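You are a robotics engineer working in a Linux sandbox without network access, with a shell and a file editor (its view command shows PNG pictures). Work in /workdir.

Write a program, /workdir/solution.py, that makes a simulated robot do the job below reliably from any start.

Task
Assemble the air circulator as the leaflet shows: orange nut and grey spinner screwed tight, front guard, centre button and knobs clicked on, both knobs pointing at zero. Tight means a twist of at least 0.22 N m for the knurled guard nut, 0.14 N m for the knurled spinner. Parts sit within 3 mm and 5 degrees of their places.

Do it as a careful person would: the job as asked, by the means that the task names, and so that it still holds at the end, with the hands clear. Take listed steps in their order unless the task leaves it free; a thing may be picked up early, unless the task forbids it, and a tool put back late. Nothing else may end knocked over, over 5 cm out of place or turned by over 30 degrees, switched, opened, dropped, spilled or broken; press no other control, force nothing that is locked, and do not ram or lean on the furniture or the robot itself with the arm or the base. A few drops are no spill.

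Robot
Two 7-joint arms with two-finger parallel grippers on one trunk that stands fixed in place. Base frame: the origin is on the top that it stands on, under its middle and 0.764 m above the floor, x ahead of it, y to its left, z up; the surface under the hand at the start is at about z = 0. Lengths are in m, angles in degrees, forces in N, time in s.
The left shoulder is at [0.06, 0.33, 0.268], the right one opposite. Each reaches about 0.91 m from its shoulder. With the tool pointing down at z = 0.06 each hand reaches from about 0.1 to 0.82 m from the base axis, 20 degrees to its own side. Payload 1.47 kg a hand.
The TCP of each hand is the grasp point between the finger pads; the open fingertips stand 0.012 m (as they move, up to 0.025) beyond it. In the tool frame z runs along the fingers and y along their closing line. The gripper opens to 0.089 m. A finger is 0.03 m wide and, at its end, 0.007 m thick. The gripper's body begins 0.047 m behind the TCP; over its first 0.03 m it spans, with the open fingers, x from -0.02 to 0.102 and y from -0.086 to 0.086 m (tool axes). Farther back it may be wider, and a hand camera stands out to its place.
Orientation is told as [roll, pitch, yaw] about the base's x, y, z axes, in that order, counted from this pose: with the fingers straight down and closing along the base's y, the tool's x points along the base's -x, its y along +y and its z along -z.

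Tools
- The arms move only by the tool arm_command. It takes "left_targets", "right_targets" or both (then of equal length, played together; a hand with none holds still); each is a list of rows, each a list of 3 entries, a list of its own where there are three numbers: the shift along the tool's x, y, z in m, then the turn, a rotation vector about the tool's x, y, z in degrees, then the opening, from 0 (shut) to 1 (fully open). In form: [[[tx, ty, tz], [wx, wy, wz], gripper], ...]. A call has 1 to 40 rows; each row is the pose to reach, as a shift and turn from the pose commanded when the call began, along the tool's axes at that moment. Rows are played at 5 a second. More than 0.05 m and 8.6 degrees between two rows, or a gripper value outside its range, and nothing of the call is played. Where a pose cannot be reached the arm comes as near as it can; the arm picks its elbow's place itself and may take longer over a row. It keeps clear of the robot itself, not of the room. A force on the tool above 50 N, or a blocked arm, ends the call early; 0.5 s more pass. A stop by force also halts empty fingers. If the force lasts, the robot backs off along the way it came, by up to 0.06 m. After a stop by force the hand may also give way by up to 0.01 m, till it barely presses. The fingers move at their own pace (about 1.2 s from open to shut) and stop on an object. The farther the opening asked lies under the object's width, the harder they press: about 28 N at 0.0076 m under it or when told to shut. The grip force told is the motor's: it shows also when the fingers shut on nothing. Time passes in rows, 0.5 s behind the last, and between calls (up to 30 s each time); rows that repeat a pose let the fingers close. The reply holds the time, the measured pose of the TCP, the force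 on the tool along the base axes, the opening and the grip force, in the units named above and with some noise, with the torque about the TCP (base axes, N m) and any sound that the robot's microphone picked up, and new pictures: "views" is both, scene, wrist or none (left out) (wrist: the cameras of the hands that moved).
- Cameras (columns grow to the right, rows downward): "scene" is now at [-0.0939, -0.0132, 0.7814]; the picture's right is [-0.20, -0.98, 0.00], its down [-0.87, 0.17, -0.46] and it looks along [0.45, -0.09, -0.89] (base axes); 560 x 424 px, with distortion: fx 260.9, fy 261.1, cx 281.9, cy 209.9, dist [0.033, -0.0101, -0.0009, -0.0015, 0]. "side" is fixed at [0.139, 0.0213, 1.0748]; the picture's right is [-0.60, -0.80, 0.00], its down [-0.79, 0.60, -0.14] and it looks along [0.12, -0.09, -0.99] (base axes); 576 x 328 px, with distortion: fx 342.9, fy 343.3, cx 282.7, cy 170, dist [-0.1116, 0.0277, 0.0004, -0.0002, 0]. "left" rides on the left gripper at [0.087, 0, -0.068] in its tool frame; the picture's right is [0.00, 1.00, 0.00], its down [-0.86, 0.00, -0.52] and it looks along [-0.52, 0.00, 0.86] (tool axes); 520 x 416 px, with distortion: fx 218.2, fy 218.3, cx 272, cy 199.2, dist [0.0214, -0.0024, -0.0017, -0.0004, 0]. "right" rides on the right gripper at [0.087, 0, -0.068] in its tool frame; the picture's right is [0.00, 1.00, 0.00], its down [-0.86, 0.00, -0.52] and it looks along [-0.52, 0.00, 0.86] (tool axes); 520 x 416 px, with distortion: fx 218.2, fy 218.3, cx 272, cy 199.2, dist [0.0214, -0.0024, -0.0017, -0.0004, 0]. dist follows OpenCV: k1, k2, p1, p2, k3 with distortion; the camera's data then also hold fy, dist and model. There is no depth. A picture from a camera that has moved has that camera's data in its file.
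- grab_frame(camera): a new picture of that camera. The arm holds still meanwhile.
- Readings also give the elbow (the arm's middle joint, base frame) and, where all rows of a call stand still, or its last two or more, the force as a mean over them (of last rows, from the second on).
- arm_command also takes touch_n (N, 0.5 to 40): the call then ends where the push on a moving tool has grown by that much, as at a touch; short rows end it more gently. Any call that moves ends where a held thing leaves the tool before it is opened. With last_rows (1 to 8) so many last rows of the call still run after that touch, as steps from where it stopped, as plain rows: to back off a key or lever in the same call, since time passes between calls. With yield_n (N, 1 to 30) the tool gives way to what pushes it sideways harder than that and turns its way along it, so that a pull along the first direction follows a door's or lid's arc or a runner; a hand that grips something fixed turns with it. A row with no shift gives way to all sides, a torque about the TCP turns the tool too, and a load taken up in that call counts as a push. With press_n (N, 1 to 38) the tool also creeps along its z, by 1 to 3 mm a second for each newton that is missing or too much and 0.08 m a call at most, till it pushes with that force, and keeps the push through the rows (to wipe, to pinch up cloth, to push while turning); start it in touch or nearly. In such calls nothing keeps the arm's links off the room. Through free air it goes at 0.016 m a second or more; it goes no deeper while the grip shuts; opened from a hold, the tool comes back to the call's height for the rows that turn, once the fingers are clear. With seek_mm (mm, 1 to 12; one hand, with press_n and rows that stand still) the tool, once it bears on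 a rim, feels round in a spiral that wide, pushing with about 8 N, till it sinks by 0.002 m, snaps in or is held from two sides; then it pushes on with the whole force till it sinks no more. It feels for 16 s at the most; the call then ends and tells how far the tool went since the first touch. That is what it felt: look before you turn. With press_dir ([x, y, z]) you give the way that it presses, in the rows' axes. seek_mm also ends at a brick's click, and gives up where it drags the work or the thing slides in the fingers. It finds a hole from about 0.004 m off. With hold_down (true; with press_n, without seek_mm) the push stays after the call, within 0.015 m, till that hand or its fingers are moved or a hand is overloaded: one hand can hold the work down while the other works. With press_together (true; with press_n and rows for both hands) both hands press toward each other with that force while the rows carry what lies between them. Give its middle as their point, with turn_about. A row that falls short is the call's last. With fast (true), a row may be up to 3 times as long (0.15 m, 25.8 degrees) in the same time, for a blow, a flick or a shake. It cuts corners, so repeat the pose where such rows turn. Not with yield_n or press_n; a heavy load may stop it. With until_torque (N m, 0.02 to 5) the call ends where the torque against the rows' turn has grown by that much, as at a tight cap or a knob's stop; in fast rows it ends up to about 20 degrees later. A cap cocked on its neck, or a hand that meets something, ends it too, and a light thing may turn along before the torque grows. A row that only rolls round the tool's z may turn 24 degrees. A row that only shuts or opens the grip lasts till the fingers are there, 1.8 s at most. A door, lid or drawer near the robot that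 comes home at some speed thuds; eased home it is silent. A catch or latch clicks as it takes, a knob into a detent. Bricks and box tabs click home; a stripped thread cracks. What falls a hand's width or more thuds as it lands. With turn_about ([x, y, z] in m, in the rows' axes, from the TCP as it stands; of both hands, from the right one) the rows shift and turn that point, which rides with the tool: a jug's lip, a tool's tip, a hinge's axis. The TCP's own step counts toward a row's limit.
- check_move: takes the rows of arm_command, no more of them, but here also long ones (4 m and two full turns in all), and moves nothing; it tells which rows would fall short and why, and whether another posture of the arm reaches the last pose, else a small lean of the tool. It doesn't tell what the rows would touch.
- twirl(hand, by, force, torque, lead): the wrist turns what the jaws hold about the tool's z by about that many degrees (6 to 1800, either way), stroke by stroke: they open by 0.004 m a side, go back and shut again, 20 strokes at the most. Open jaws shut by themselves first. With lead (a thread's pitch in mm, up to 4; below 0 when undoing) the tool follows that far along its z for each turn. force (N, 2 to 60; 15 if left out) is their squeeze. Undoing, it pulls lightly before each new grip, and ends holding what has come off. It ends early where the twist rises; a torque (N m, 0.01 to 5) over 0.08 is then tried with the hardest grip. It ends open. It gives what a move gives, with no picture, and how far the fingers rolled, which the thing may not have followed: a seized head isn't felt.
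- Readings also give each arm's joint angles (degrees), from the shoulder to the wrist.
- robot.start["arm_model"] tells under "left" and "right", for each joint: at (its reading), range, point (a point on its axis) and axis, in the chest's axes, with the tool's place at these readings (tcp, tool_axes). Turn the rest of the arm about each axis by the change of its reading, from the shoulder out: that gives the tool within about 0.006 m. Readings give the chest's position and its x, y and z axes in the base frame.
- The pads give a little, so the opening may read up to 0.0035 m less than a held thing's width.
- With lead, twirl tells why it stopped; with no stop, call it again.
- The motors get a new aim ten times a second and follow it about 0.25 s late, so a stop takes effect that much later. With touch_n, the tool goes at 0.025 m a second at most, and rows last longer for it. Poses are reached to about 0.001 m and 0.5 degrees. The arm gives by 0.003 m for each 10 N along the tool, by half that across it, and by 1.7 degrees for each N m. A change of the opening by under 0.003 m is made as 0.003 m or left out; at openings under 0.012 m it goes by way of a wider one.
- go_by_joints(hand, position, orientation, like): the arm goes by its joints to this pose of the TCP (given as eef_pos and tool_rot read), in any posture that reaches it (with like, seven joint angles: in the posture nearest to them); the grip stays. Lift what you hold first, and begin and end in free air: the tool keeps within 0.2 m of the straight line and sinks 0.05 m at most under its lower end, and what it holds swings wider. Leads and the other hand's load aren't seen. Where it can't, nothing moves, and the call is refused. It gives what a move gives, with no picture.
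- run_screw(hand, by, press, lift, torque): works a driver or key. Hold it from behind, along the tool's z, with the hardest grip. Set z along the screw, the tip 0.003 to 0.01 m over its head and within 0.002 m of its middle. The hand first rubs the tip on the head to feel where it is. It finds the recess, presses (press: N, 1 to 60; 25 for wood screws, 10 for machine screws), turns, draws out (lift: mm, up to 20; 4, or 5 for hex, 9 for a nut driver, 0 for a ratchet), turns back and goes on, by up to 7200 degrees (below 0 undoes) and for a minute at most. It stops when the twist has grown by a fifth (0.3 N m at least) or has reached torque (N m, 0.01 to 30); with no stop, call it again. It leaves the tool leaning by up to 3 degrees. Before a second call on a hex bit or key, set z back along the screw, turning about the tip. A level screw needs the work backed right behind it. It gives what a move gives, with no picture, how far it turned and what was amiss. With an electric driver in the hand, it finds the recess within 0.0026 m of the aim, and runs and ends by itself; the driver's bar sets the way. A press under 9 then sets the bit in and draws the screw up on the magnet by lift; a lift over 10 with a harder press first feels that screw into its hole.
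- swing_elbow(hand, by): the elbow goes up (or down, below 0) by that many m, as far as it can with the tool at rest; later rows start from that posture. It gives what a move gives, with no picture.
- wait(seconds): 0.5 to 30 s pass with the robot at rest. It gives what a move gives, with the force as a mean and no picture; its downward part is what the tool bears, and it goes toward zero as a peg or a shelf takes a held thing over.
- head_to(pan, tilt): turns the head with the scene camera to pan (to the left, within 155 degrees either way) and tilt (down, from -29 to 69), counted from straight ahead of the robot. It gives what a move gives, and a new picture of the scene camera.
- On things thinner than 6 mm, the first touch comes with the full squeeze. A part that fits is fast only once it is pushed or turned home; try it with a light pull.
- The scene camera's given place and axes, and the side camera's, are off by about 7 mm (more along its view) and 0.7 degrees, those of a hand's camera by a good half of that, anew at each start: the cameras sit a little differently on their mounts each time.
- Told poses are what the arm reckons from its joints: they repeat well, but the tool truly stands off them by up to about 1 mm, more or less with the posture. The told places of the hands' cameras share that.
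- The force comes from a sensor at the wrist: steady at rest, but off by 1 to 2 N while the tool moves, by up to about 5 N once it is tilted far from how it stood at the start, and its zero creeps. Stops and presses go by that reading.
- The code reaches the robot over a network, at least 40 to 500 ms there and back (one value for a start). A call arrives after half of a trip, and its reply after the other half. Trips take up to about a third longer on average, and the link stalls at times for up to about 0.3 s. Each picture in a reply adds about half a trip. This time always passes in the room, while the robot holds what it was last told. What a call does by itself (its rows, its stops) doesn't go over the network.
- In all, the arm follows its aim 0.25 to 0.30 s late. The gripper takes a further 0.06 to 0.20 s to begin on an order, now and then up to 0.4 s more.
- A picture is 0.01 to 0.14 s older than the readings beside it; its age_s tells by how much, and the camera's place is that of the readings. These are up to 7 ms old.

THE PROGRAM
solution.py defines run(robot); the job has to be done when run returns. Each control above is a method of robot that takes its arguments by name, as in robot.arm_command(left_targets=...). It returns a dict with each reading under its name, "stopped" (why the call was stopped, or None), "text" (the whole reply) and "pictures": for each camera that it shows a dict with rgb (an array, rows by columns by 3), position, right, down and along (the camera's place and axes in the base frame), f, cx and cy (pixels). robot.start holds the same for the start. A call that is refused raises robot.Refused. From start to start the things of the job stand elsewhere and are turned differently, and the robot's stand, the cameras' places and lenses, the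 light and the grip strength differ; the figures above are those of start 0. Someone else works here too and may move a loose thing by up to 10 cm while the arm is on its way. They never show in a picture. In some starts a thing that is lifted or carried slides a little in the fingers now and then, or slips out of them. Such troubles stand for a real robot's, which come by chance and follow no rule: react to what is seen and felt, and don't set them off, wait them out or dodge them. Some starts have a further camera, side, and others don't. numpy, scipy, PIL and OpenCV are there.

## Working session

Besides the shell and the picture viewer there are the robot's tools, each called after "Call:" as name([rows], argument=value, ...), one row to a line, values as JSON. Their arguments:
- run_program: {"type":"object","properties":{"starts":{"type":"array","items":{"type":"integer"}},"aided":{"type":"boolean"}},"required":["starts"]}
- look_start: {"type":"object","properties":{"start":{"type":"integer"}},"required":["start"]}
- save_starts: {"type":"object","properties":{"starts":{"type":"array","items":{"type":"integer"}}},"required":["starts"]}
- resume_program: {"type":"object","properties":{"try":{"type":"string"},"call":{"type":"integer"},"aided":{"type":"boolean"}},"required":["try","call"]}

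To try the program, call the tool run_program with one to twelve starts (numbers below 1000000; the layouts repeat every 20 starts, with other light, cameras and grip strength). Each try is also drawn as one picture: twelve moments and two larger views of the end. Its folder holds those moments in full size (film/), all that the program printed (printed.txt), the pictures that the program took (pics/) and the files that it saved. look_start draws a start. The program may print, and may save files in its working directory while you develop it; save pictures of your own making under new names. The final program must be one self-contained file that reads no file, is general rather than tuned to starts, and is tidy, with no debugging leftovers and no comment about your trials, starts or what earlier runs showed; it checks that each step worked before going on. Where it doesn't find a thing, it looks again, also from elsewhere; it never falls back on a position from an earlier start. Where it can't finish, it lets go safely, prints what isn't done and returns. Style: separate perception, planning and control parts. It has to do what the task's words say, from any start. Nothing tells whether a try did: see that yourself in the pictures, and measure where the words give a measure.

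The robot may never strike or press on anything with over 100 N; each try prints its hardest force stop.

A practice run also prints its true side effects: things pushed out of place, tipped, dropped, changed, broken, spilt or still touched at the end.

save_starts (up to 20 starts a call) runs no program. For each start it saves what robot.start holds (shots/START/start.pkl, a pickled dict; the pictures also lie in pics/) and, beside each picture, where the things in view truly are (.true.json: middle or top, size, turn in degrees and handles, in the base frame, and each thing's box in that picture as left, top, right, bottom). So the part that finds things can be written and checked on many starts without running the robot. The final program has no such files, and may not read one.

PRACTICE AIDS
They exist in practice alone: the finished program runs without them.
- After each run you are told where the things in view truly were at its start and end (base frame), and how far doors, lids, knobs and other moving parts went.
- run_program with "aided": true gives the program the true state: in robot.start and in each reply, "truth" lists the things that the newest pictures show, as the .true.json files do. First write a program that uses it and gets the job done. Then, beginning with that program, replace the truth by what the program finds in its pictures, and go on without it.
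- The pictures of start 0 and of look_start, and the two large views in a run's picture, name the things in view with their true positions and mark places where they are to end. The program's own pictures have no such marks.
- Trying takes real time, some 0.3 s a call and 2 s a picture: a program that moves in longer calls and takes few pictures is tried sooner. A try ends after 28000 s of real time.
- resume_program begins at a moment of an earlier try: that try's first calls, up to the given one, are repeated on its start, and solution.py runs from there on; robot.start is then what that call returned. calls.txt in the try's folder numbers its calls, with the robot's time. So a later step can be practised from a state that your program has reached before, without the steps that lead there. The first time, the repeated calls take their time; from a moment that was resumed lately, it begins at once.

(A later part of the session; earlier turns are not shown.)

```bash
cd /workdir; cat src/00* src/10_geometry.py src/15_gripper.py src/20_kit.py 2>/dev/null
```

```text
"""Assembles the air circulator: knobs, rear guard, nut, rotor, spinner, front guard, button.

The file has five parts: the kit's dimensions, perception, planning, control and the job itself.
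Lengths are in metres, angles in degrees, forces in newtons; places are in the robot's base frame.
"""
from collections import Counter
from contextlib import suppress
from dataclasses import dataclass, replace
from functools import cache, cached_property
from itertools import chain, product

import cv2
import numpy as np
from scipy import ndimage
from scipy.optimize import least_squares
from scipy.spatial.transform import Rotation

UP = np.array([0.0, 0.0, 1.0])
HEAD_COLUMN = np.zeros(3)
FINGERS_DOWN = np.diag([-1.0, 1.0, -1.0])   # the tool's axes at roll = pitch = yaw = 0


def wrap(angle):
    return (angle + 180.0) % 360.0 - 180.0


def unit(angle):
    """The level unit vector with this bearing."""
    return np.array([np.cos(np.radians(angle)), np.sin(np.radians(angle)), 0.0])


def bearing(vector):
    return float(np.degrees(np.arctan2(vector[1], vector[0])))


def normalised(vectors):
    return vectors / np.maximum(np.linalg.norm(vectors, axis=-1, keepdims=True), 1e-9)


def level_distance(a, b):
    return float(np.hypot(a[0] - b[0], a[1] - b[1]))


def at_height(point, z):
    return np.array([point[0], point[1], z], float)


def about_z(angle):
    return Rotation.from_euler("z", angle, degrees=True).as_matrix()


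def tipping(tilt, heading):
    """The turn that tips an upright thing by this angle toward a bearing."""
    return Rotation.from_rotvec(tilt * unit(heading + 90.0), degrees=True)


@dataclass(frozen=True)
class Pose:
    """A tool pose with a level closing line.

    heading is the bearing of the camera's side of the tool; lean tips the wrist toward that side.
    """
    position: np.ndarray
    heading: float
    lean: float = 0.0

    @cached_property
    def axes(self):
        tipped = Rotation.from_euler("y", -self.lean, degrees=True).as_matrix()
        return about_z(self.heading + 180.0) @ FINGERS_DOWN @ tipped

    def shifted(self, shift):
        return replace(self, position=self.position + shift)

    def at(self, z):
        return replace(self, position=at_height(self.position, z))

    def backed(self, distance):
        return self.shifted(-distance * self.axes[:, 2])

    @property
    def steep(self):
        """Whether it leans so far that the wrist cannot be trusted to turn it to any heading."""
        return abs(self.lean) > 28.0

    def resembles(self, other):
        return (np.linalg.norm(self.position - other.position) < 0.05
                and abs(wrap(self.heading - other.heading)) < 25.0 and abs(self.lean - other.lean) < 10.0)


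# The gripper, in the tool frame.

FULL_OPENING = 0.089


def fingertip(opening):
    """How far the fingertips stand beyond the TCP; they swing on an arc as they shut."""
    return 0.055 * np.sqrt(1.0 - ((opening / 2 - 0.009) / 0.055) ** 2) - 0.030


# Blocks that enclose it, each as two end faces (z, x from, x to, y from, y to): the palm, the body,
# the wrist, the box on its back, the camera and the camera's rod.
BODY_BLOCKS = [((-0.047, -0.022, 0.022, -0.046, 0.046), (-0.075, -0.036, 0.036, -0.050, 0.050)),
               ((-0.075, -0.032, 0.032, -0.052, 0.052), (-0.200, -0.040, 0.040, -0.052, 0.052)),
               ((-0.200, -0.060, 0.060, -0.060, 0.060), (-0.300, -0.075, 0.075, -0.075, 0.075)),
               ((-0.082, -0.059, -0.030, -0.018, 0.018), (-0.122, -0.059, -0.030, -0.018, 0.018)),
               ((-0.060, 0.076, 0.102, -0.015, 0.015), (-0.105, 0.076, 0.114, -0.015, 0.015)),
               ((-0.090, 0.070, 0.090, -0.007, 0.007), (-0.130, 0.035, 0.055, -0.007, 0.007))]


def finger_blocks(opening):
    """The blocks of the palm and the fingers, which are those that the hand's camera sees."""
    inner, tip = opening / 2, fingertip(opening)
    blocks = BODY_BLOCKS[:1]
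    for side in (-1, 1):
        faces = [(z, -half, half, side * inner, side * (inner + thick)) for z, half, thick in
                 ((tip, 0.015, 0.007), (tip - 0.030, 0.016, 0.013), (tip - 0.050, 0.017, 0.040),
                  (-0.076, 0.017, 0.043))]
        blocks += zip(faces, faces[1:])
    return blocks


def block_points(block, spacing=1.0):
    """Points on the skin of a block."""
    def steps(start, end):
        return np.linspace(start, end, int(abs(np.subtract(end, start)).max() / spacing) + 2)

    points = []
    for layer, (z, x0, x1, y0, y1) in enumerate(steps(*block)):
        points += [(x, y, z) for x in steps(x0, x1) for y in steps(y0, y1)
                   if layer == 0 or x in (x0, x1) or y in (y0, y1)]
    return np.array(points)


# ---------------------------------------------------------------------------------------------
# The kit. Each part's frame has its origin at the middle of its foot; the stand's lies under the
# shaft, with x pointing from the knobs to the motor, which is the way to the dials' zero.
# ---------------------------------------------------------------------------------------------

@dataclass(frozen=True)
class Outline:
    """A convex edge of a part; the channel is higher inside it (sense 1) or outside (sense -1)."""
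    points: np.ndarray
    channel: str
    contrast: float
    sense: float = 1.0
    hole: bool = False
    cover: np.ndarray = None    # corners of a body that may hide it

    def shifted(self, shift):
        return replace(self, points=self.points + shift)


@dataclass(frozen=True)
class Band:
    """A ring round a part's axis, and the shares of a colour there that count as none and as all."""
    colour: str
    z: float
    radii: tuple
    shares: tuple = (0.3, 1.0)


@dataclass(frozen=True)
class Edge:
    """The silhouette of some rings (radius, height) of a part."""
    colour: str
    profile: tuple
    face: int = 0        # it lies on the top (1) or on the foot (-1), and shows only where that is turned up
    kind: str = "rim"    # the colour lies inside a rim and round a hole; a bore is dark
    weight: float = 1.0


@dataclass(frozen=True)
class Looks:
    """How a part shows however it lies: as a blob of colour round a point on its axis, and by its edges."""
    middle: float    # height of that point over the foot
    radii: tuple     # within which the first edge's colour shows, and beyond which it does not
    edges: tuple


@dataclass(frozen=True, eq=False)
class Part:
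    name: str
    body: tuple              # cylinders (radius, bottom, top, perhaps a bore) that enclose it
    bands: tuple
    outlines: tuple
    looks: Looks = None
    width: float = 0.0       # between the fingers
    opening: float = 0.0     # of the fingers as they come down
    tips: float = 0.0        # height of the fingertips over the foot in the grip
    rim_grip: float = 0.0    # from the axis to the grip, if it is taken by its wall
    meets: float = 0.0       # height of its foot over the stand's where the two can first touch,
    rests: float = 0.0       # where it rests when put on loosely,
    seat: float = 0.0        # and where it is home
    click_top: float = 0.0   # for a push fit: height of the face to push on
    grip_push: float = 17.0  # and the hardest push that the grip on it bears
    lead: float = 0.0        # for a thread: its pitch in mm
    twist: float = 0.0       # and the torque to tighten it with, in N m

    @property
    def radius(self):
        return max(cylinder[0] for cylinder in self.body)

    @property
    def height(self):
        return max(cylinder[2] for cylinder in self.body)

    @property
    def colour(self):
        return self.looks.edges[0].colour

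    @property
    def lies_loose(self):
        return not self.lead and not self.click_top

    @property
    def small(self):
        """Whether it fits between the fingers as a whole."""
        return 2 * self.radius < FULL_OPENING

    @property
    def sides(self):
        """The sides of the hand on which its axis can lie in the grip."""
        return (1.0, -1.0) if self.rim_grip else (0.0,)

    def half_height(self, tilt):
        """The height of its middle where it touches the ground with this tilt."""
        return self.radius * abs(unit(tilt)[1]) + self.height / 2 * abs(unit(tilt)[0])

    def middle(self, place):
        return place.to_base(self.looks.middle * UP)

    def laid(self, spot, tilt, heading, yaw=0.0):
        """Its place where it rests on a spot, tilted this far toward a heading."""
        tip = tipping(tilt, heading)
        return Place(spot + self.half_height(tilt) * UP - tip.apply(self.height / 2 * UP), yaw, tip)

    def turned_over(self, place):
        return replace(place, position=place.to_base(self.height * UP), tip=place.tip * tipping(180.0, 0.0))

    def hull(self):
        return np.vstack([rings((radius, bottom), (radius, top))[::4] for radius, bottom, top, *_ in self.body])


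def rings(*profile):
    return np.array([r * unit(angle) + z * UP for r, z in profile for angle in range(0, 360, 5)])


def plate(back, front, side, corner, heights):
    centres = [(front - corner, side - corner), (back + corner, side - corner),
               (back + corner, corner - side), (front - corner, corner - side)]
    return np.array([at_height(centre, z) + corner * unit(90 * quarter + angle) for z in heights
                     for quarter, centre in enumerate(centres) for angle in range(0, 91, 10)])


BOARD_TOP, BOARD_HALF = 0.009, np.array([0.17, 0.38])
STAND_BACK, STAND_FRONT, STAND_SIDE, STAND_DECK = -0.1312, 0.055, 0.064, 0.028
PINS = (np.array([-0.1071, 0.0311, 0.0]), np.array([-0.1071, -0.0311, 0.0]))

STAND = Part(
    "stand", ((0.042, 0.0, 0.090), (0.0165, 0.090, 0.108), (0.005, 0.108, 0.146)),
    (Band("white", 0.107, (0.006, 0.014), (0.2, 0.9)), Band("teal", 0.09, (0.026, 0.036), (0.4, 1.0))),
    (Outline(plate(STAND_BACK, STAND_FRONT, STAND_SIDE, 0.023, (0.0238, 0.0128)), "cool", 0.08),
     Outline(rings((0.016, 0.1063), (0.0163, 0.090)), "red", 0.08)))
KNOB = Part(
    "knob", ((0.0135, 0.0, 0.017),),
    (Band("white", 0.016, (0.0, 0.011)), Band("wood", 0.012, (0.020, 0.026))),
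    (Outline(rings((0.0134, 0.0155), (0.0115, 0.017)), "pale", 0.15),),
    Looks(0.0085, (0.009, 0.019), (
        Edge("white", ((0.0134, 0.0), (0.0134, 0.0155), (0.0115, 0.017))), Edge("white", ((0.0128, 0.0165),), 1),
        Edge("white", ((0.0134, 0.0),), -1), Edge("white", ((0.0033, 0.0),), -1, "bore", 3.0))),
    width=0.0265, opening=0.050, tips=0.0025, meets=0.036, rests=0.0297, seat=0.0285, click_top=0.017,
    grip_push=0.0)
REAR_GUARD = Part(
    "rear guard", ((0.076, 0.0, 0.003), (0.0835, 0.003, 0.046, 0.077)),
    (Band("white", 0.003, (0.020, 0.031)), Band("wood", 0.0, (0.0, 0.012), (0.1, 0.8)),
     Band("white", 0.046, (0.078, 0.084), (0.1, 0.8)), Band("wood", 0.01, (0.040, 0.070), (0.05, 0.4))),
    (Outline(rings((0.0175, 0.003)), "pale", 0.15, -1, True), Outline(rings((0.0337, 0.003)), "pale", 0.15),
     Outline(rings((0.0828, 0.046)), "pale", 0.15)),
    Looks(0.002, (0.033, 0.040), (
        Edge("white", ((0.0337, 0.0), (0.0337, 0.003))), Edge("white", ((0.0175, 0.002),), 0, "hole"),
        Edge("white", ((0.0828, 0.041), (0.0828, 0.046))))),
    width=0.0045, opening=0.030, tips=0.035, rim_grip=0.081, meets=0.146, rests=0.090, seat=0.090)
NUT = Part(
    "guard nut", ((0.026, 0.0, 0.012),),
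    (Band("orange", 0.012, (0.018, 0.025), (0.2, 1.0)), Band("orange", 0.012, (0.0, 0.010), (0.8, 0.0)),
     Band("orange", 0.012, (0.034, 0.040), (0.6, 0.0))),
    (Outline(rings((0.026, 0.012)), "warm", 0.05), Outline(rings((0.0168, 0.012)), "warm", 0.05, -1, True)),
    Looks(0.006, (0.026, 0.032), (
        Edge("orange", ((0.026, 0.0), (0.026, 0.012))), Edge("orange", ((0.0168, 0.012),), 1, "hole"),
        Edge("orange", ((0.0168, 0.0),), -1, "hole"))),
    width=0.052, opening=0.072, tips=0.002, meets=0.146, rests=0.100, seat=0.093, lead=1.2, twist=0.33)
ROTOR = Part(
    "rotor", ((0.067, 0.0, 0.019), (0.020, 0.0, 0.026)),
    (Band("blue", 0.026, (0.007, 0.019), (0.2, 1.0)), Band("blue", 0.015, (0.030, 0.055), (0.2, 0.7)),
     Band("blue", 0.015, (0.070, 0.082), (0.4, 0.0))),
    (Outline(rings((0.004, 0.026)), "pale", 0.15, -1, True), Outline(rings((0.0197, 0.026)), "pale", 0.08)),
    Looks(0.012, (0.060, 0.072), (
        Edge("blue", ((0.066, 0.013),), weight=0.5), Edge("blue", ((0.0197, 0.026),), 1),
        Edge("blue", ((0.004, 0.026),), 1, "bore", 5.0))),
    width=0.040, opening=0.060, tips=0.020, meets=0.146, rests=0.109, seat=0.109)
SPINNER = Part(
    "spinner", ((0.015, 0.0, 0.020),),
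    (Band("dark", 0.015, (0.0, 0.011)), Band("wood", 0.010, (0.022, 0.028))),
    (Outline(rings((0.015, 0.001), (0.0151, 0.012), (0.011, 0.0172), (0.005, 0.0195)), "red", 0.04, -1),),
    Looks(0.009, (0.010, 0.020), (
        Edge("dark", ((0.015, 0.0), (0.015, 0.012), (0.011, 0.0172), (0.005, 0.0195))),
        Edge("dark", ((0.0043, 0.0),), -1, "bore", 3.0))),
    width=0.0297, opening=0.055, tips=0.0055, meets=0.146, rests=0.140, seat=0.135, lead=1.0, twist=0.20)
FRONT_GUARD = Part(
    "front guard", ((0.0885, 0.0, 0.037), (0.024, 0.0, 0.048), (0.005, 0.0, 0.058)),
    (Band("white", 0.048, (0.0, 0.021)), Band("teal", 0.008, (0.080, 0.088), (0.05, 0.7)),
     Band("wood", 0.03, (0.045, 0.070), (0.05, 0.35))),
    (Outline(rings((0.0239, 0.0475)), "pale", 0.1), Outline(rings((0.0877, 0.001), (0.0877, 0.011)), "warm", 0.05, -1)),
    Looks(0.046, (0.022, 0.030), (
        Edge("white", ((0.024, 0.038), (0.024, 0.048))), Edge("white", ((0.024, 0.048),), 1),
        Edge("teal", ((0.0877, 0.0), (0.0877, 0.011))))),
    width=0.048, opening=0.064, tips=0.038, meets=0.137, rests=0.130, seat=0.129, click_top=0.058,
    grip_push=38.0)
BUTTON = Part(
    "centre button", ((0.019, 0.0, 0.015),),
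    (Band("orange", 0.011, (0.0, 0.015)), Band("orange", 0.011, (0.026, 0.032), (0.5, 0.0))),
    (Outline(rings((0.0191, 0.0098), (0.011, 0.0135)), "warm", 0.05),),
    Looks(0.007, (0.012, 0.024), (
        Edge("orange", ((0.0191, 0.0), (0.0191, 0.0098), (0.011, 0.0135))),
        Edge("orange", ((0.005, 0.0),), -1, "bore", 3.0))),
    width=0.0375, opening=0.060, tips=0.0025, meets=0.187, rests=0.1795, seat=0.178, click_top=0.015)
```

```bash
cd /workdir; cat src/30_view.py src/31_search.py src/32_fit.py src/34_stray.py
```

```text
# ---------------------------------------------------------------------------------------------
# Perception
# ---------------------------------------------------------------------------------------------

def ramp(values, low, high):
    return np.clip((values - low) / (high - low), 0.0, 1.0)


class View:
    """A picture with its camera; colours are taken relative to the wood of the kit's board."""

    def __init__(self, picture, mount=np.zeros(6), wood=None):
        self.picture = picture
        self.rgb = picture["rgb"].astype(np.float32) + 1.0
        self.told_axes = Rotation.from_matrix(
            np.array([picture["right"], picture["down"], picture["along"]]).T).as_matrix()
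        self.remount(mount)
        self.wood = self.wood_colour(wood)
        self.clear = np.ones(self.rgb.shape[:2], np.float32)
        self.maps = {}

    def remount(self, mount):
        """Corrects the told place of the camera by a shift and a turn along its own axes."""
        self.origin = np.array(self.picture["position"]) + self.told_axes @ mount[:3]
        self.axes = self.told_axes @ Rotation.from_rotvec(mount[3:]).as_matrix()

    def wood_colour(self, known):
        pixels = cv2.blur(self.rgb, (3, 3))[::3, ::3].reshape(-1, 3)
        tint = np.log(pixels[:, [0, 2]] / pixels[:, [1]])
        woody = (np.abs(tint - (0.22, -0.45)) < (0.2, 0.22)).all(1) & (pixels[:, 1] > 40)
        if woody.mean() < 0.02:
            return np.array([130.0, 105.0, 70.0], np.float32) if known is None else known
        for _ in range(2):
            woody = (np.abs(tint - np.median(tint[woody], 0)) < 0.07).all(1) & (pixels[:, 1] > 40)
        return np.median(pixels[woody], 0)

    def hide(self, points):
        """Marks what lies behind the convex body with these corners as unseen."""
        corners = cv2.convexHull(self.project(points).round().astype(np.int32))
        cv2.fillConvexPoly(self.clear, corners, 0.0)
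        cv2.polylines(self.clear, [corners], True, 0.0, 7)

    def project(self, points):
        local = (points - self.origin) @ self.axes
        depth = np.maximum(local[..., 2], 1e-3)
        x, y = np.clip(local[..., 0] / depth, -2, 2), np.clip(local[..., 1] / depth, -2, 2)
        k1, k2, p1, p2, k3 = self.picture["dist"]
        r2 = x * x + y * y
        scale = 1 + r2 * (k1 + r2 * (k2 + r2 * k3))
        column = x * scale + 2 * p1 * x * y + p2 * (r2 + 2 * x * x)
        row = y * scale + p1 * (r2 + 2 * y * y) + 2 * p2 * x * y
        return np.stack([self.picture["f"] * column + self.picture["cx"],
                         self.picture["fy"] * row + self.picture["cy"]], -1)

    def pixel_size(self, point):
        return float((point - self.origin) @ self.axes[:, 2]) / self.picture["f"]

    def map(self, name):
        """A colour class (0 to 1), or a contrast that is linear in the colours."""
        if not self.maps:
            red, green, blue = np.moveaxis(cv2.GaussianBlur(self.rgb, (0, 0), 0.6) / self.wood, 2, 0)
            u, v, light = np.log(red / green) + 0.22, np.log(blue / green) - 0.33, np.log(green)
            grey = ramp(np.hypot(u, v), 0.24, 0.14)
            self.maps = {
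                "wood": ramp(np.hypot(u - 0.22, v + 0.33), 0.24, 0.14),
                "teal": ramp(u, -0.15, -0.3) * ramp(v, 0.3, 0.18),
                "blue": ramp(v, 0.12, 0.25) * ramp(u, 0.1, 0.0),
                "orange": ramp(u + 0.3 * v, 0.2, 0.3) * ramp(v, -0.03, -0.12),
                "white": grey * ramp(light, -0.05, 0.2),
                "dark": grey * ramp(light, 0.15, -0.1),
                "tones": np.log(np.dstack([red, green, blue]) + 0.15),
                "red": red, "light": green, "pale": blue, "cool": blue - red, "warm": 1.5 * red - green,
            }
        return self.maps[name]

    def sample(self, image, pixels):
        if image.ndim == 3:
            return cv2.remap(image, pixels.astype(np.float32), None, cv2.INTER_LINEAR, borderValue=0.0)
        return ndimage.map_coordinates(image, [pixels[..., 1], pixels[..., 0]], order=1)


@dataclass(frozen=True)
class Place:
    """Where a thing is: the middle of its foot, its bearing, and the turn that tips it from upright."""
    position: np.ndarray
    yaw: float = 0.0
    tip: Rotation = Rotation.identity()
    quality: float = 0.0    # how well it was seen, 0 to 1

    @cached_property
    def axes(self):
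        return self.tip.as_matrix() @ about_z(self.yaw)

    @property
    def tilt(self):
        return float(np.degrees(np.arccos(np.clip(self.axes[2, 2], -1.0, 1.0))))

    def tilt_toward(self, heading):
        return bearing([self.axes[2, 2], self.axes[:, 2] @ unit(heading)])

    def to_base(self, points):
        return self.position + points @ self.axes.T

    def to_local(self, points):
        return (points - self.position) @ self.axes


@dataclass(frozen=True)
class Area:
    """A level rectangle."""
    place: Place
    half: np.ndarray

    def grown(self, margin):
        return replace(self, half=self.half + margin)

    def grid(self, cell):
        x, y = (np.arange(-half, half + cell / 2, cell) for half in self.half)
        return self.place.to_base(np.stack(np.meshgrid(x, y, [0.0], indexing="ij"), -1)[:, :, 0])

    def inset(self, points):
        """How far inside the border the points lie."""
        return np.min(self.half - np.abs(self.place.to_local(points)[..., :2]), -1)


def around(point, half):
    return Area(Place(np.asarray(point, float)), np.array([half, half]))


def find_board(views):
    """The kit's board, as the largest patch of its wood on the table; its x points away from the robot."""
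    cell = 0.004
    grid = Area(Place(np.array([0.42, 0.0, BOARD_TOP])), np.array([0.40, 0.85])).grid(cell)
    wood = np.max([view.sample(view.map("wood") * view.clear, view.project(grid)) for view in views], 0)
    patches, count = ndimage.label(ndimage.binary_opening(wood > 0.5, iterations=2))
    if count == 0:
        return None
    largest = patches == np.argmax(np.bincount(patches[patches > 0]))
    middle, size, yaw = cv2.minAreaRect(grid[largest][:, :2].astype(np.float32))
    if size[0] > size[1]:
        size, yaw = size[::-1], yaw + 90.0
    if min(size) < 0.2:
        return None
    return Area(Place(at_height(middle, BOARD_TOP), wrap(2 * yaw) / 2), np.array(size) / 2)


def ring_kernel(radii, cell):
    ticks = np.arange(-int(radii[1] / cell) - 1, int(radii[1] / cell) + 2) * cell
    radius = np.hypot(*np.meshgrid(ticks, ticks))
    ring = ramp(radii[1] - radius, -cell / 2, cell / 2) * ramp(radius - radii[0], -cell, 0.0)
    return (ring / ring.sum()).astype(np.float32)


def likeness(view, bands, grid, cell):
    """How well the colours round each point of the grid match a part standing there (0 to 1)."""
    score = np.ones(grid.shape[:2])
    for band in bands:
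        pixels, ring = view.project(grid + band.z * UP), ring_kernel(band.radii, cell)
        seen, colour = (cv2.filter2D(view.sample(image, pixels), -1, ring, borderType=cv2.BORDER_CONSTANT)
                        for image in (view.clear, view.map(band.colour) * view.clear))
        score *= ramp(colour / np.maximum(seen, 0.1), *band.shares) * ramp(seen, 0.3, 0.7)
    return score ** (1.0 / len(bands))


def search(views, part, area, count=1, least=0.5):
    """The best places, at most count, for this part in an area."""
    cell = 0.002
    grid = area.grown(max(band.radii[1] for band in part.bands)).grid(cell)
    score = np.max([likeness(view, part.bands, grid, cell) for view in views], 0) * (area.inset(grid) >= 0)
    places = []
    while len(places) < count and score.max() >= least:
        peak = np.unravel_index(score.argmax(), score.shape)
        near = np.linalg.norm(grid - grid[peak], axis=2) < 1.8 * part.radius
        top = near & (score > 0.97 * score[peak])
        places.append(Place(grid[top].mean(0), quality=float(score[peak])))
        score[near] = 0.0
    return places


def stand_bearing(views, position):
    """The stand's yaw: the one that lays its foot on teal."""
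    deck = np.array([(x, y, STAND_DECK) for x in np.linspace(STAND_BACK + 0.008, -0.05, 8)
                     for y in np.linspace(0.008 - STAND_SIDE, STAND_SIDE - 0.008, 10)])
    yaws = np.arange(-180.0, 180.0, 1.5)
    points = np.array([Place(position, yaw).to_base(deck) for yaw in yaws])
    score = sum(view.sample(view.map("teal"), view.project(points)).mean(1) for view in views)
    return float(yaws[ndimage.gaussian_filter1d(score, 3.0, mode="wrap").argmax()])


def pointer_bearing(view, position):
    """The bearing of the dark line on a knob's top, or None where none shows."""
    top = position + KNOB.height * UP
    face = around(top, 0.012).grid(0.0002)
    light = view.sample(view.map("light"), view.project(face))
    radius = np.linalg.norm(face - top, axis=2)
    darkness = (1.0 - light / np.median(light[radius < 0.009])) * (radius < 0.0112)
    inner = darkness * (radius < 0.008)
    if inner.max() < 0.2:
        return None
    blobs, _ = ndimage.label(darkness > 0.45 * inner.max())
    line = blobs == blobs.flat[inner.argmax()]
    points, weights = (face[line] - top)[:, :2], darkness[line] - 0.4 * inner.max()
    outward = bearing(np.average(points, 0, weights))
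    along = bearing(np.linalg.eigh(np.cov(points.T, aweights=weights))[1][:, 1])
    return outward + wrap(2 * (along - outward)) / 2


def contour(view, outline, place, count=60):
    """Points of the thing that lie on this outline in the picture, and their outward normals."""
    pixels = view.project(place.to_base(outline.points))
    hull = cv2.convexHull(pixels.astype(np.float32), returnPoints=False)[:, 0]
    loop = np.append(hull, hull[0])
    run = np.append(0.0, np.cumsum(np.linalg.norm(np.diff(pixels[loop], axis=0), axis=1)))
    count = int(np.clip(run[-1] / 2.5, 12, 2 * count))
    stops = np.linspace(0.0, run[-1], count, endpoint=False)
    points = np.stack([np.interp(stops, run, axis) for axis in outline.points[loop].T], 1)
    pixels = view.project(place.to_base(points))
    along = np.roll(pixels, -1, 0) - np.roll(pixels, 1, 0)
    normals = along[:, ::-1] * (1, -1) / np.maximum(np.linalg.norm(along, axis=1, keepdims=True), 1e-9)
    return points, pixels, normals * np.sign(np.sum(normals * (pixels - pixels.mean(0))))


def trace(view, outline, place, reach):
    """Finds the edge near each point of an outline: the points, pixels, normals and the count looked at."""
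    points, pixels, normals = contour(view, outline, place)
    offsets = np.arange(-reach - 2.0, reach + 2.01, 0.25)
    lines = pixels[:, None] + offsets[:, None] * normals[:, None]
    seen = view.sample(view.clear, lines).min(1) > 0.99
    if outline.cover is not None:
        cover = cv2.convexHull(view.project(place.to_base(outline.cover)).astype(np.float32))
        seen &= [cv2.pointPolygonTest(cover, pixel.tolist(), True) < -3.0 for pixel in pixels]
    profiles = outline.sense * view.sample(view.map(outline.channel), lines)
    fall = -4.0 * ndimage.gaussian_filter1d(profiles, 2.0, axis=1, order=1, mode="nearest")
    peaks = (fall > np.roll(fall, 1, 1)) & (fall >= np.roll(fall, -1, 1)) & (np.abs(offsets) <= reach)
    merit = np.where(peaks, fall, 0.0) * (1.0 - 0.5 * (offsets / reach) ** 2).clip(0.0)
    best = merit.argmax(1).clip(1, len(offsets) - 2)
    before, peak, after = (fall[np.arange(len(best)), best + k] for k in (-1, 0, 1))
    shift = offsets[best] + 0.125 * (before - after) / np.minimum(before - 2 * peak + after, -1e-9)
    found = seen & (merit.max(1) > 0.0) & (peak > outline.contrast)
    return points[found], (pixels + shift[:, None] * normals)[found], normals[found], int(seen.sum())


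def misses(view, place, edges):
    points, pixels, normals, _ = edges
    return np.sum(normals * (view.project(place.to_base(points)) - pixels), 1)


def pull_in(view, outlines, place, radius):
    """Shifts a place, by up to radius, to where the outlines lie best on edges of the picture."""
    step = max(view.pixel_size(place.position), radius / 70)
    ticks = np.arange(-radius, radius + step / 2, step)
    shifts = np.stack(np.meshgrid(ticks, ticks, [0.0]), -1).reshape(-1, 3)
    score = np.zeros(len(shifts))
    for outline in outlines:
        points, _, normals = contour(view, outline, place, 24)
        pixels = view.project(place.to_base(points) + shifts[:, None])
        image = view.map(outline.channel)
        fall = outline.sense * (view.sample(image, pixels - 1.2 * normals) - view.sample(image, pixels + 1.2 * normals))
        score += np.mean(np.tanh(fall / (6 * outline.contrast)) * view.sample(view.clear, pixels), 1)
    return replace(place, position=place.position + shifts[score.argmax()])


def fit(views, outlines, place, height=1e-5, yaw=1e-3, mount=None):
    """Refines a place to the edges in these views; height and yaw say how far these may be off.

    With a mount, the camera's place on the hand is refined too, and that array is changed.
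    """
    free = np.hstack([0.02, 0.02, height, yaw, [] if mount is None else [0.004] * 3 + [0.007] * 3])
    state = np.zeros(len(free))

    def apply(state):
        if mount is not None:
            mount[:] = state[4:] * free[4:]
            for view in views:
                view.remount(mount)
        return Place(place.position + state[:3] * free[:3], place.yaw + state[3] * free[3])

    def errors(state):
        moved = apply(state)
        return np.concatenate([misses(view, moved, edges) for view, edges in traced] + [0.5 * state])

    if mount is not None:
        state[4:] = mount / free[4:]
    for reach in (3.0, 2.0, 1.5) if mount is None else (9.0, 6.0, 3.0, 2.0, 1.5):
        moved = apply(state)
        traced = [(view, trace(view, outline, moved, reach)) for view in views for outline in outlines]
        state = least_squares(errors, state, loss="cauchy", f_scale=0.3 * reach, max_nfev=12).x
    tolerance = max(0.8, 0.0006 / views[0].pixel_size(place.position))
    hits = np.sum(np.abs(errors(state)[:-len(state)]) < tolerance)
    looked = sum(edges[3] for _, edges in traced)
    return replace(apply(state), quality=float(hits / max(looked, 20)))


def recognise(view, part, area, count=1, height=1e-5):
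    """Places in an area where both the colours and the outlines of this part show."""
    found = []
    for guess in search([view], part, area, count + 2, least=0.65):
        if part is STAND:
            guess = replace(guess, yaw=stand_bearing([view], guess.position))
        place = fit([view], part.outlines, pull_in(view, part.outlines, guess, 0.008),
                    height=height, yaw=3.0 if part is STAND else 1e-3)
        if place.quality > 0.5:
            found.append(replace(place, quality=place.quality * guess.quality))
    return sorted(found, key=lambda place: -place.quality)[:count]


def blob_map(view, looks, grid, cell):
    """How much it looks, at each point of a level grid, like a blob of the part's colour that stands out."""
    pixels, (inner, outer) = view.project(grid), looks.radii
    colour, seen, tones = (view.sample(image, pixels) for image in (
        view.map(looks.edges[0].colour), view.clear, view.map("tones")))
    disc, ring = ring_kernel((0.0, inner), cell), ring_kernel((outer, outer + 0.007), cell)
    contrast = np.linalg.norm(cv2.filter2D(tones, -1, disc) - cv2.filter2D(tones, -1, ring), axis=2)
    alone = 1.0 - 0.6 * cv2.filter2D(colour, -1, ring)
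    return cv2.filter2D(colour * seen, -1, disc) * alone * np.tanh(contrast / 0.3)


def blobs(views, part, area, count):
    """The points over an area, at any height, round which most views show a blob like this part."""
    cell = max(0.003, part.looks.radii[0] / 8)
    grid = np.array([area.grid(cell) + z * UP for z in np.arange(0.0, 0.21, 0.007)])
    best = np.array([np.sort([blob_map(view, part.looks, layer, cell) for view in views], 0)[-3:] for layer in grid])
    score = best.mean(1) * (best[:, -2] > 0.2)
    points = []
    while len(points) < count and score.max() > 0.0:
        peak = np.unravel_index(score.argmax(), score.shape)
        near = np.linalg.norm((grid - grid[peak]) * (1.0, 1.0, 0.4), axis=3) < part.looks.radii[1]
        points.append(grid[near & (score > 0.95 * score[peak])].mean(0))
        score[near] = 0.0
    return points


def silhouettes(view, profile, feet, axes, count):
    """For each place of a body of rings, its outline in the picture as a polygon."""
    ray = feet.mean(0) - view.origin
    across = np.cross(view.axes[:, 1], ray)
    angles = np.linspace(0.0, 2 * np.pi, count, endpoint=False)[:, None]
    normals = normalised(np.cos(angles) * across + np.sin(angles) * np.cross(normalised(ray), across))
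    along = (axes @ normals.T)[..., None]
    radii, heights = np.array(profile).T
    ring = (along * heights + np.sqrt(1.0 - along ** 2) * radii).argmax(2)[..., None]
    spokes = normalised(normals - along * axes[:, None])
    return view.project(feet[:, None] + heights[ring] * axes[:, None] + radii[ring] * spokes)


def evenly(polygons):
    """The same polygons, with their corners spread evenly round them."""
    count, size = polygons.shape[:2]
    loops, starts = np.concatenate([polygons, polygons[:, :1]], 1), 2.0 * np.arange(count)[:, None]
    runs = np.cumsum(np.linalg.norm(np.diff(loops, axis=1, prepend=loops[:, :1]), axis=2), 1)
    runs = starts + runs / np.maximum(runs[:, -1:], 1e-9)
    return np.dstack([np.interp(starts + np.arange(size) / size, runs.ravel(), loops[..., k].ravel()) for k in (0, 1)])


def edge_match(view, part, feet, axes, blur):
    """For each place, the lengths of the part's edges that show within some pixels, and that should show."""
    layers = np.dstack([view.map("tones"), view.clear])
    matched, expected = np.zeros((2, len(feet)))
    for edge in part.looks.edges:
        corners = evenly(silhouettes(view, edge.profile, feet, axes, int(16 + 500 * edge.profile[0][0])))
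        sides = np.roll(corners, -1, 1) - corners
        middles, step = corners + sides / 2, blur * normalised(sides)[..., ::-1] * (1, -1)
        inside, outside = (view.sample(layers, middles + way) for way in (-step, step))
        if edge.kind == "bore":
            shows = ramp((outside - inside)[..., :3].mean(2), 0.03, 0.3)
            facing = ramp(edge.face * np.sum(normalised(view.origin - feet) * axes, 1), 0.1, 0.4)
        else:
            body = middles + (1.5 if edge.kind == "hole" else -1.5) * step
            shows = (np.tanh(np.linalg.norm((inside - outside)[..., :3], axis=2) / 0.3)
                     * (0.2 + 0.8 * view.sample(view.map(edge.colour), body)))
            facing = ramp(edge.face * axes[:, 2], 0.3, 0.8) if edge.face else 1.0
        length = np.linalg.norm(sides, axis=2) * inside[..., 3] * outside[..., 3]
        matched += facing * edge.weight * np.sum(length * shows, 1)
        expected += facing * edge.weight * length.sum(1)
    return np.array([matched, expected]) * view.pixel_size(feet.mean(0))


def laid_down(part, middles, axes, ground):
    """These places of a part, each changed to the nearest way in which it can rest on flat ground."""
    upward = np.round(axes[:, 2] / 1.3) if part.small else np.sign(axes[:, 2])
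    level = normalised(axes * (1.0, 1.0, 0.0)) + 0.07 * UP
    heights = np.choose(upward.astype(int), [part.radius, part.looks.middle, part.height - part.looks.middle], mode="wrap")
    return (np.column_stack([middles[:, :2], ground + heights]),
            normalised(np.where(upward[:, None], upward[:, None] * UP, level)))


def examine(views, part, point, ground=None):
    """The place of a part near this point, at rest on the ground or else in any attitude, by a random search."""
    random = np.random.default_rng(0)
    middles, axes = np.tile(point, (100, 1)), normalised(random.normal(size=(100, 3)))
    for spread in np.geomspace(1.0, 0.05, 12):
        middles, axes = (np.vstack([best] + [best + random.normal(0.0, size * spread, best.shape) for _ in range(19)])
                         for best, size in ((middles, 0.005), (axes, 0.3)))
        axes = normalised(axes)
        if ground is not None:
            middles, axes = laid_down(part, middles, axes, ground)
        feet = middles - part.looks.middle * axes
        matched, expected = sum(edge_match(view, part, feet, axes, 1.0 + 3.0 * spread) for view in views)
        ranks = np.argsort(0.4 * expected - matched)
        kinds = np.unique(np.round(2.0 * axes[ranks]), axis=0, return_index=True)[1]
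        best = ranks[np.union1d(np.arange(30), np.sort(kinds)[:30])]
        middles, axes = middles[best], axes[best]
    return Place(feet[best[0]], 0.0, Rotation.align_vectors(axes[:1], [UP])[0],
                 float(matched[best[0]] / max(expected[best[0]], 8 * part.radius)))
```

```bash
cd /workdir; cat src/40_kinematics.py src/42_scene.py
```

```text
# ---------------------------------------------------------------------------------------------
# Planning
# ---------------------------------------------------------------------------------------------

class Arm:
    """One arm's kinematics, in the posture with the elbow above the line to the tool."""

    FREE = [0, 1, 3, 4, 5, 6]
    MARGIN = np.array([10.0, 6.0, 10.0, 6.0, 25.0, 10.0, 25.0])

    def __init__(self, start, side):
        model = start["arm_model"][side]
        chest, origin = np.array(start["chest axes"]).T, np.array(start["chest position"])
        self.side = side
        self.reading = np.array(model["at"])
        self.limits = np.array(model["range"])
        self.limits[5, 0] = 10.0    # so that the wrist never straightens
        self.points = np.array(model["point"]) @ chest.T + origin
        self.hinges = np.array(model["axis"]) @ chest.T
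        self.hinges /= np.linalg.norm(self.hinges, axis=1, keepdims=True)
        self.tcp = chest @ model["tcp"] + origin
        self.tool = chest @ np.array(model["tool_axes"]).T
        self.base = at_height(self.points[0], 0.0)

    def azimuth(self, point):
        return bearing(point - self.base)

    def radius(self, point):
        return level_distance(point, self.base)

    def roll(self, pose):
        """The tool's heading, counted from the direction in which the arm reaches out."""
        return wrap(pose.heading - self.azimuth(pose.position))

    def path(self, start, goal, step=0.03, turn=15.0):
        """Poses from start to goal on a way round the arm's base; the wrist stays within its range."""
        first, last = (np.array([self.azimuth(pose.position), self.radius(pose.position), pose.position[2],
                                 self.roll(pose), pose.lean]) for pose in (start, goal))
        swing, reach, rise, roll, lean = last - first
        length = np.linalg.norm([np.radians(swing) * max(first[1], last[1]), reach, rise])
        count = int(np.ceil(max(length / step, np.hypot(swing + roll, 3.0 * lean) / turn, 1.0)))
        return [Pose(self.base + radius * unit(azimuth) + z * UP, azimuth + roll, lean)
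                for azimuth, radius, z, roll, lean in np.linspace(first, last, count + 1)[1:]]

    def parking(self):
        azimuth = 80.0 * np.sign(self.base[1])
        return Pose(self.base + 0.36 * unit(azimuth) + 0.42 * UP, azimuth)

    def forward(self, joints):
        count = len(joints)
        turn, shift = np.tile(np.eye(3), (count, 1, 1)), np.zeros((count, 3))
        points, hinges = [], []
        for index, (point, hinge) in enumerate(zip(self.points, self.hinges)):
            points.append(turn @ point + shift)
            hinges.append(turn @ hinge)
            angles = np.radians(joints[:, index] - self.reading[index])
            step = Rotation.from_rotvec(angles[:, None] * hinge).as_matrix()
            shift = shift + np.einsum("nij,nj->ni", turn, point - step @ point)
            turn = turn @ step
        return turn @ self.tcp + shift, turn @ self.tool, np.stack(points, 1), np.stack(hinges, 1)

    def solve(self, poses):
        """Joint angles for each pose, and whether they reach it well inside the joints' ranges."""
        positions = np.array([pose.position for pose in poses])
        axes = np.array([pose.axes for pose in poses])
        joints = np.tile([0.0, 0.0, 0.0, 110.0, 0.0, 70.0, 0.0], (len(poses), 1))
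        joints[:, 0] = [np.sign(self.hinges[0, 2]) * self.azimuth(p) for p in positions]
        wrist_sense = np.sign(self.forward(joints[:1])[3][0, 6, 2])
        joints[:, 6] = [wrist_sense * self.roll(pose) for pose in poses]
        for _ in range(25):
            tcp, tool, points, hinges = self.forward(joints)
            turn = Rotation.from_matrix(axes @ tool.transpose(0, 2, 1)).as_rotvec()
            error = np.hstack([positions - tcp, 0.3 * turn])
            rates = np.concatenate([np.cross(hinges, tcp[:, None] - points), 0.3 * hinges], 2)
            rates = rates[:, self.FREE]
            normal = rates @ rates.transpose(0, 2, 1) + 1e-4 * np.eye(6)
            step = np.degrees(np.linalg.solve(normal, rates @ error[:, :, None]))[:, :, 0]
            joints[:, self.FREE] += step / np.maximum(1.0, np.abs(step).max(1, keepdims=True) / 20.0)
        inside = (joints > self.limits[:, 0] + self.MARGIN) & (joints < self.limits[:, 1] - self.MARGIN)
        return joints, inside.all(1) & (np.linalg.norm(error, axis=1) < 5e-4)


@dataclass(frozen=True)
class Solid:
    """An upright obstacle: a rectangle widened by a radius, between two heights; it may be a tube."""
    area: Area
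    radius: float
    bottom: float
    top: float
    bore: float = -1.0

    def level_gap(self, points):
        outside = np.maximum(np.abs(self.area.place.to_local(points)[..., :2]) - self.area.half, 0.0)
        return np.sqrt(outside[..., 0] ** 2 + outside[..., 1] ** 2) - self.radius

    def distance(self, points):
        gap = self.level_gap(points)
        level = np.maximum(np.maximum(gap, self.bore - self.radius - gap), 0.0)
        upright = np.maximum(np.maximum(points[..., 2] - self.top, self.bottom - points[..., 2]), 0.0)
        return np.sqrt(level ** 2 + upright ** 2)


def cylinders(part, place):
    foot = place.position
    if place.tilt > 5.0:
        hull, middle = place.to_base(part.hull()), place.to_base(part.height / 2 * UP)
        return [Solid(around(middle, 0.0), np.linalg.norm((hull - middle)[:, :2], axis=1).max(), -1.0, hull[:, 2].max())]
    return [Solid(around(foot, 0.0), radius, foot[2] + bottom, foot[2] + top, *bore)
            for radius, bottom, top, *bore in part.body]


def block(place, xs, ys, top):
    middle = Place(place.to_base(np.array([np.mean(xs), np.mean(ys), 0.0])), place.yaw)
    return Solid(Area(middle, np.abs([xs[1] - xs[0], ys[1] - ys[0]]) / 2), 0.0, -1.0, place.position[2] + top)


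@dataclass(eq=False)
class Item:
    """One piece of the kit: where it goes in the stand's frame, and where it lies until then."""
    part: Part
    socket: np.ndarray
    place: Place = None
    lost: bool = False      # it has to be looked for, from that place on
    astray: bool = False    # it lies so that it cannot be mounted from there
    moves: int = 0          # how often it was moved to get it back
    turns: float = 0.0      # how far it is screwed on
    mounted: bool = False

    @property
    def middle(self):
        return self.part.middle(self.place)


class Scene:
    """What is known of the workplace."""

    def __init__(self):
        self.board = None
        self.stand = None
        self.held = None    # the item that a hand went for last
        self.snags = []     # poses at which something went wrong
        self.items = [Item(KNOB, pin) for pin in PINS] + [
            Item(part, np.zeros(3)) for part in (REAR_GUARD, NUT, ROTOR, SPINNER, FRONT_GUARD, BUTTON)]

    def loose(self):
        return [item for item in self.items if not item.mounted]

    def item(self, part):
        return next(item for item in self.items if item.part is part)

    def target(self, item, height):
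        return self.stand.to_base(item.socket + height * UP)

    def on_socket(self, item):
        """Whether an item sits on its pin or on the shaft, fast or not."""
        offset = item.place.position - self.target(item, (item.part.rests + item.part.seat) / 2)
        return np.hypot(*offset[:2]) < 0.005 and abs(offset[2]) < 0.009 and item.place.tilt < 10.0

    @property
    def deck(self):
        middle = np.array([(STAND_BACK + STAND_FRONT) / 2, 0.0, STAND_DECK])
        return Area(Place(self.stand.to_base(middle), self.stand.yaw), np.array([STAND_FRONT - middle[0], STAND_SIDE]))

    def ground(self, point):
        """The height of the surface under a point."""
        return max([0.0] + [area.place.position[2] for area in (self.board, self.deck) if area.inset(point) > 0.0])

    def things(self, without=None, ahead=False):
        """The kit as obstacles; with ahead, also the parts that will be on the stand before this item's turn."""
        solids = cylinders(STAND, self.stand) + [
            block(self.stand, (STAND_BACK, STAND_FRONT), (-STAND_SIDE, STAND_SIDE), STAND_DECK),
            block(self.stand, (-0.022, 0.022), (-0.058, 0.058), 0.080)]
        for item in self.items:
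            if item is without:
                ahead = False
                continue
            if item.mounted or ahead:
                solids += cylinders(item.part, Place(self.target(item, item.part.seat)))
            if not item.mounted and item.place is not None:
                solids += cylinders(item.part, item.place)
        return solids

    def surroundings(self, item):
        """Room left for what stands round the board: the leaflet behind it, tools at its ends.

        Where an item has strayed off the board, the table is taken to be bare that far.
        """
        place, (depth, length) = self.board.place, self.board.half
        bare = np.zeros(2)
        if item is not None and item.astray and self.board.inset(item.middle) < 0.03:
            bare = np.maximum(np.abs(place.to_local(item.middle)[:2]) + 0.045 - self.board.half, 0.0)
        behind = [block(place, (depth + gap, 1.0), (-1.5, 1.5), top)
                  for gap, top in ((0.01 + bare[0], 0.07), (0.05, 0.16), (0.10, 0.27))]
        beside = [block(place, (-depth, 1.0), (side * (length + gap), side * 1.5), top)
                  for gap, top in ((0.02 + bare[1], 0.07), (0.15, 0.24)) for side in (-1, 1)]
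        return behind + beside

    def solids(self, without=None, ahead=False):
        return self.things(without, ahead) + self.surroundings(without)

    def where(self, item):
        return Place(self.target(item, item.part.seat)) if item.mounted else item.place

    def blocker(self, item):
        """The nearest item that may be in the way of the fingers, or hide a lost one, and can be moved; or None."""
        last = [other for other in self.items if other.mounted][-1:]
        movable = [other for other in self.items if other is not item and not other.lost and not other.astray
                   and (not other.mounted or other in last and other.part.lies_loose)]
        gaps = [level_distance(item.middle, self.where(other).position) - other.part.radius for other in movable]
        return movable[np.argmin(gaps)] if min(gaps, default=np.inf) < item.part.radius + 0.03 else None

    def admits(self, item, place):
        """Whether an item can lie like this: not in the ground or in another item, and flat or else propped."""
        part, hull = item.part, place.to_base(item.part.hull())
        air = hull[:, 2].min() - self.ground(hull.mean(0))
        propped = min(solid.distance(hull).min() for solid in self.things(item)) < 0.01
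        flat = part.small or abs(place.axes[2, 2]) > 0.85
        return air > -0.012 - 0.15 * part.radius and (propped or air < 0.008 and flat) and not self.taken(item, place)

    def taken(self, item, place):
        """Whether another item, or the stand's white boss, which might pass for this item, is at this place."""
        part, middle = item.part, item.part.middle(place)
        alike = [(other.part, self.where(other)) for other in self.items
                 if other is not item and not other.lost and (other.part.colour == part.colour or other.part is KNOB)]
        return part is KNOB and level_distance(middle, self.stand.position) < 0.012 or any(
            np.linalg.norm(other.middle(at) - middle) < (other.radius + part.radius / 2 if other.small and part.small else 0.012)
            for other, at in alike)

    def credit(self, item, place):
        """How sure a sighting is: a small grey part is easily mistaken, except on the bare board."""
        part, middle = item.part, item.part.middle(place)
        bare = self.board.inset(middle) > 0.0 and min(solid.level_gap(middle) for solid in self.things(item)) > 0.0
        return place.quality - (0.15 if part in (KNOB, SPINNER) and not bare else 0.0)

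    def stand_outlines(self):
        """The edges that show of the stand and of what is on it, in the stand's frame."""
        plate_edge, boss_edge = STAND.outlines
        cover = STAND.hull()
        outlines = [replace(plate_edge, cover=cover[cover[:, 2] > STAND_DECK]), boss_edge]
        for item in self.items:
            if item.mounted:
                part = item.part
                if part is REAR_GUARD:
                    outlines = [boss_edge]
                elif part is not KNOB:
                    outlines = [edge for edge in outlines if edge.points[:, 0].max() > part.radius]
                outlines += [edge.shifted(item.socket + part.seat * UP) for edge in part.outlines if not edge.hole]
        return outlines

    @property
    def guarded(self):
        """Whether the rear guard is on, which hides the stand's foot."""
        return self.item(REAR_GUARD).mounted
```

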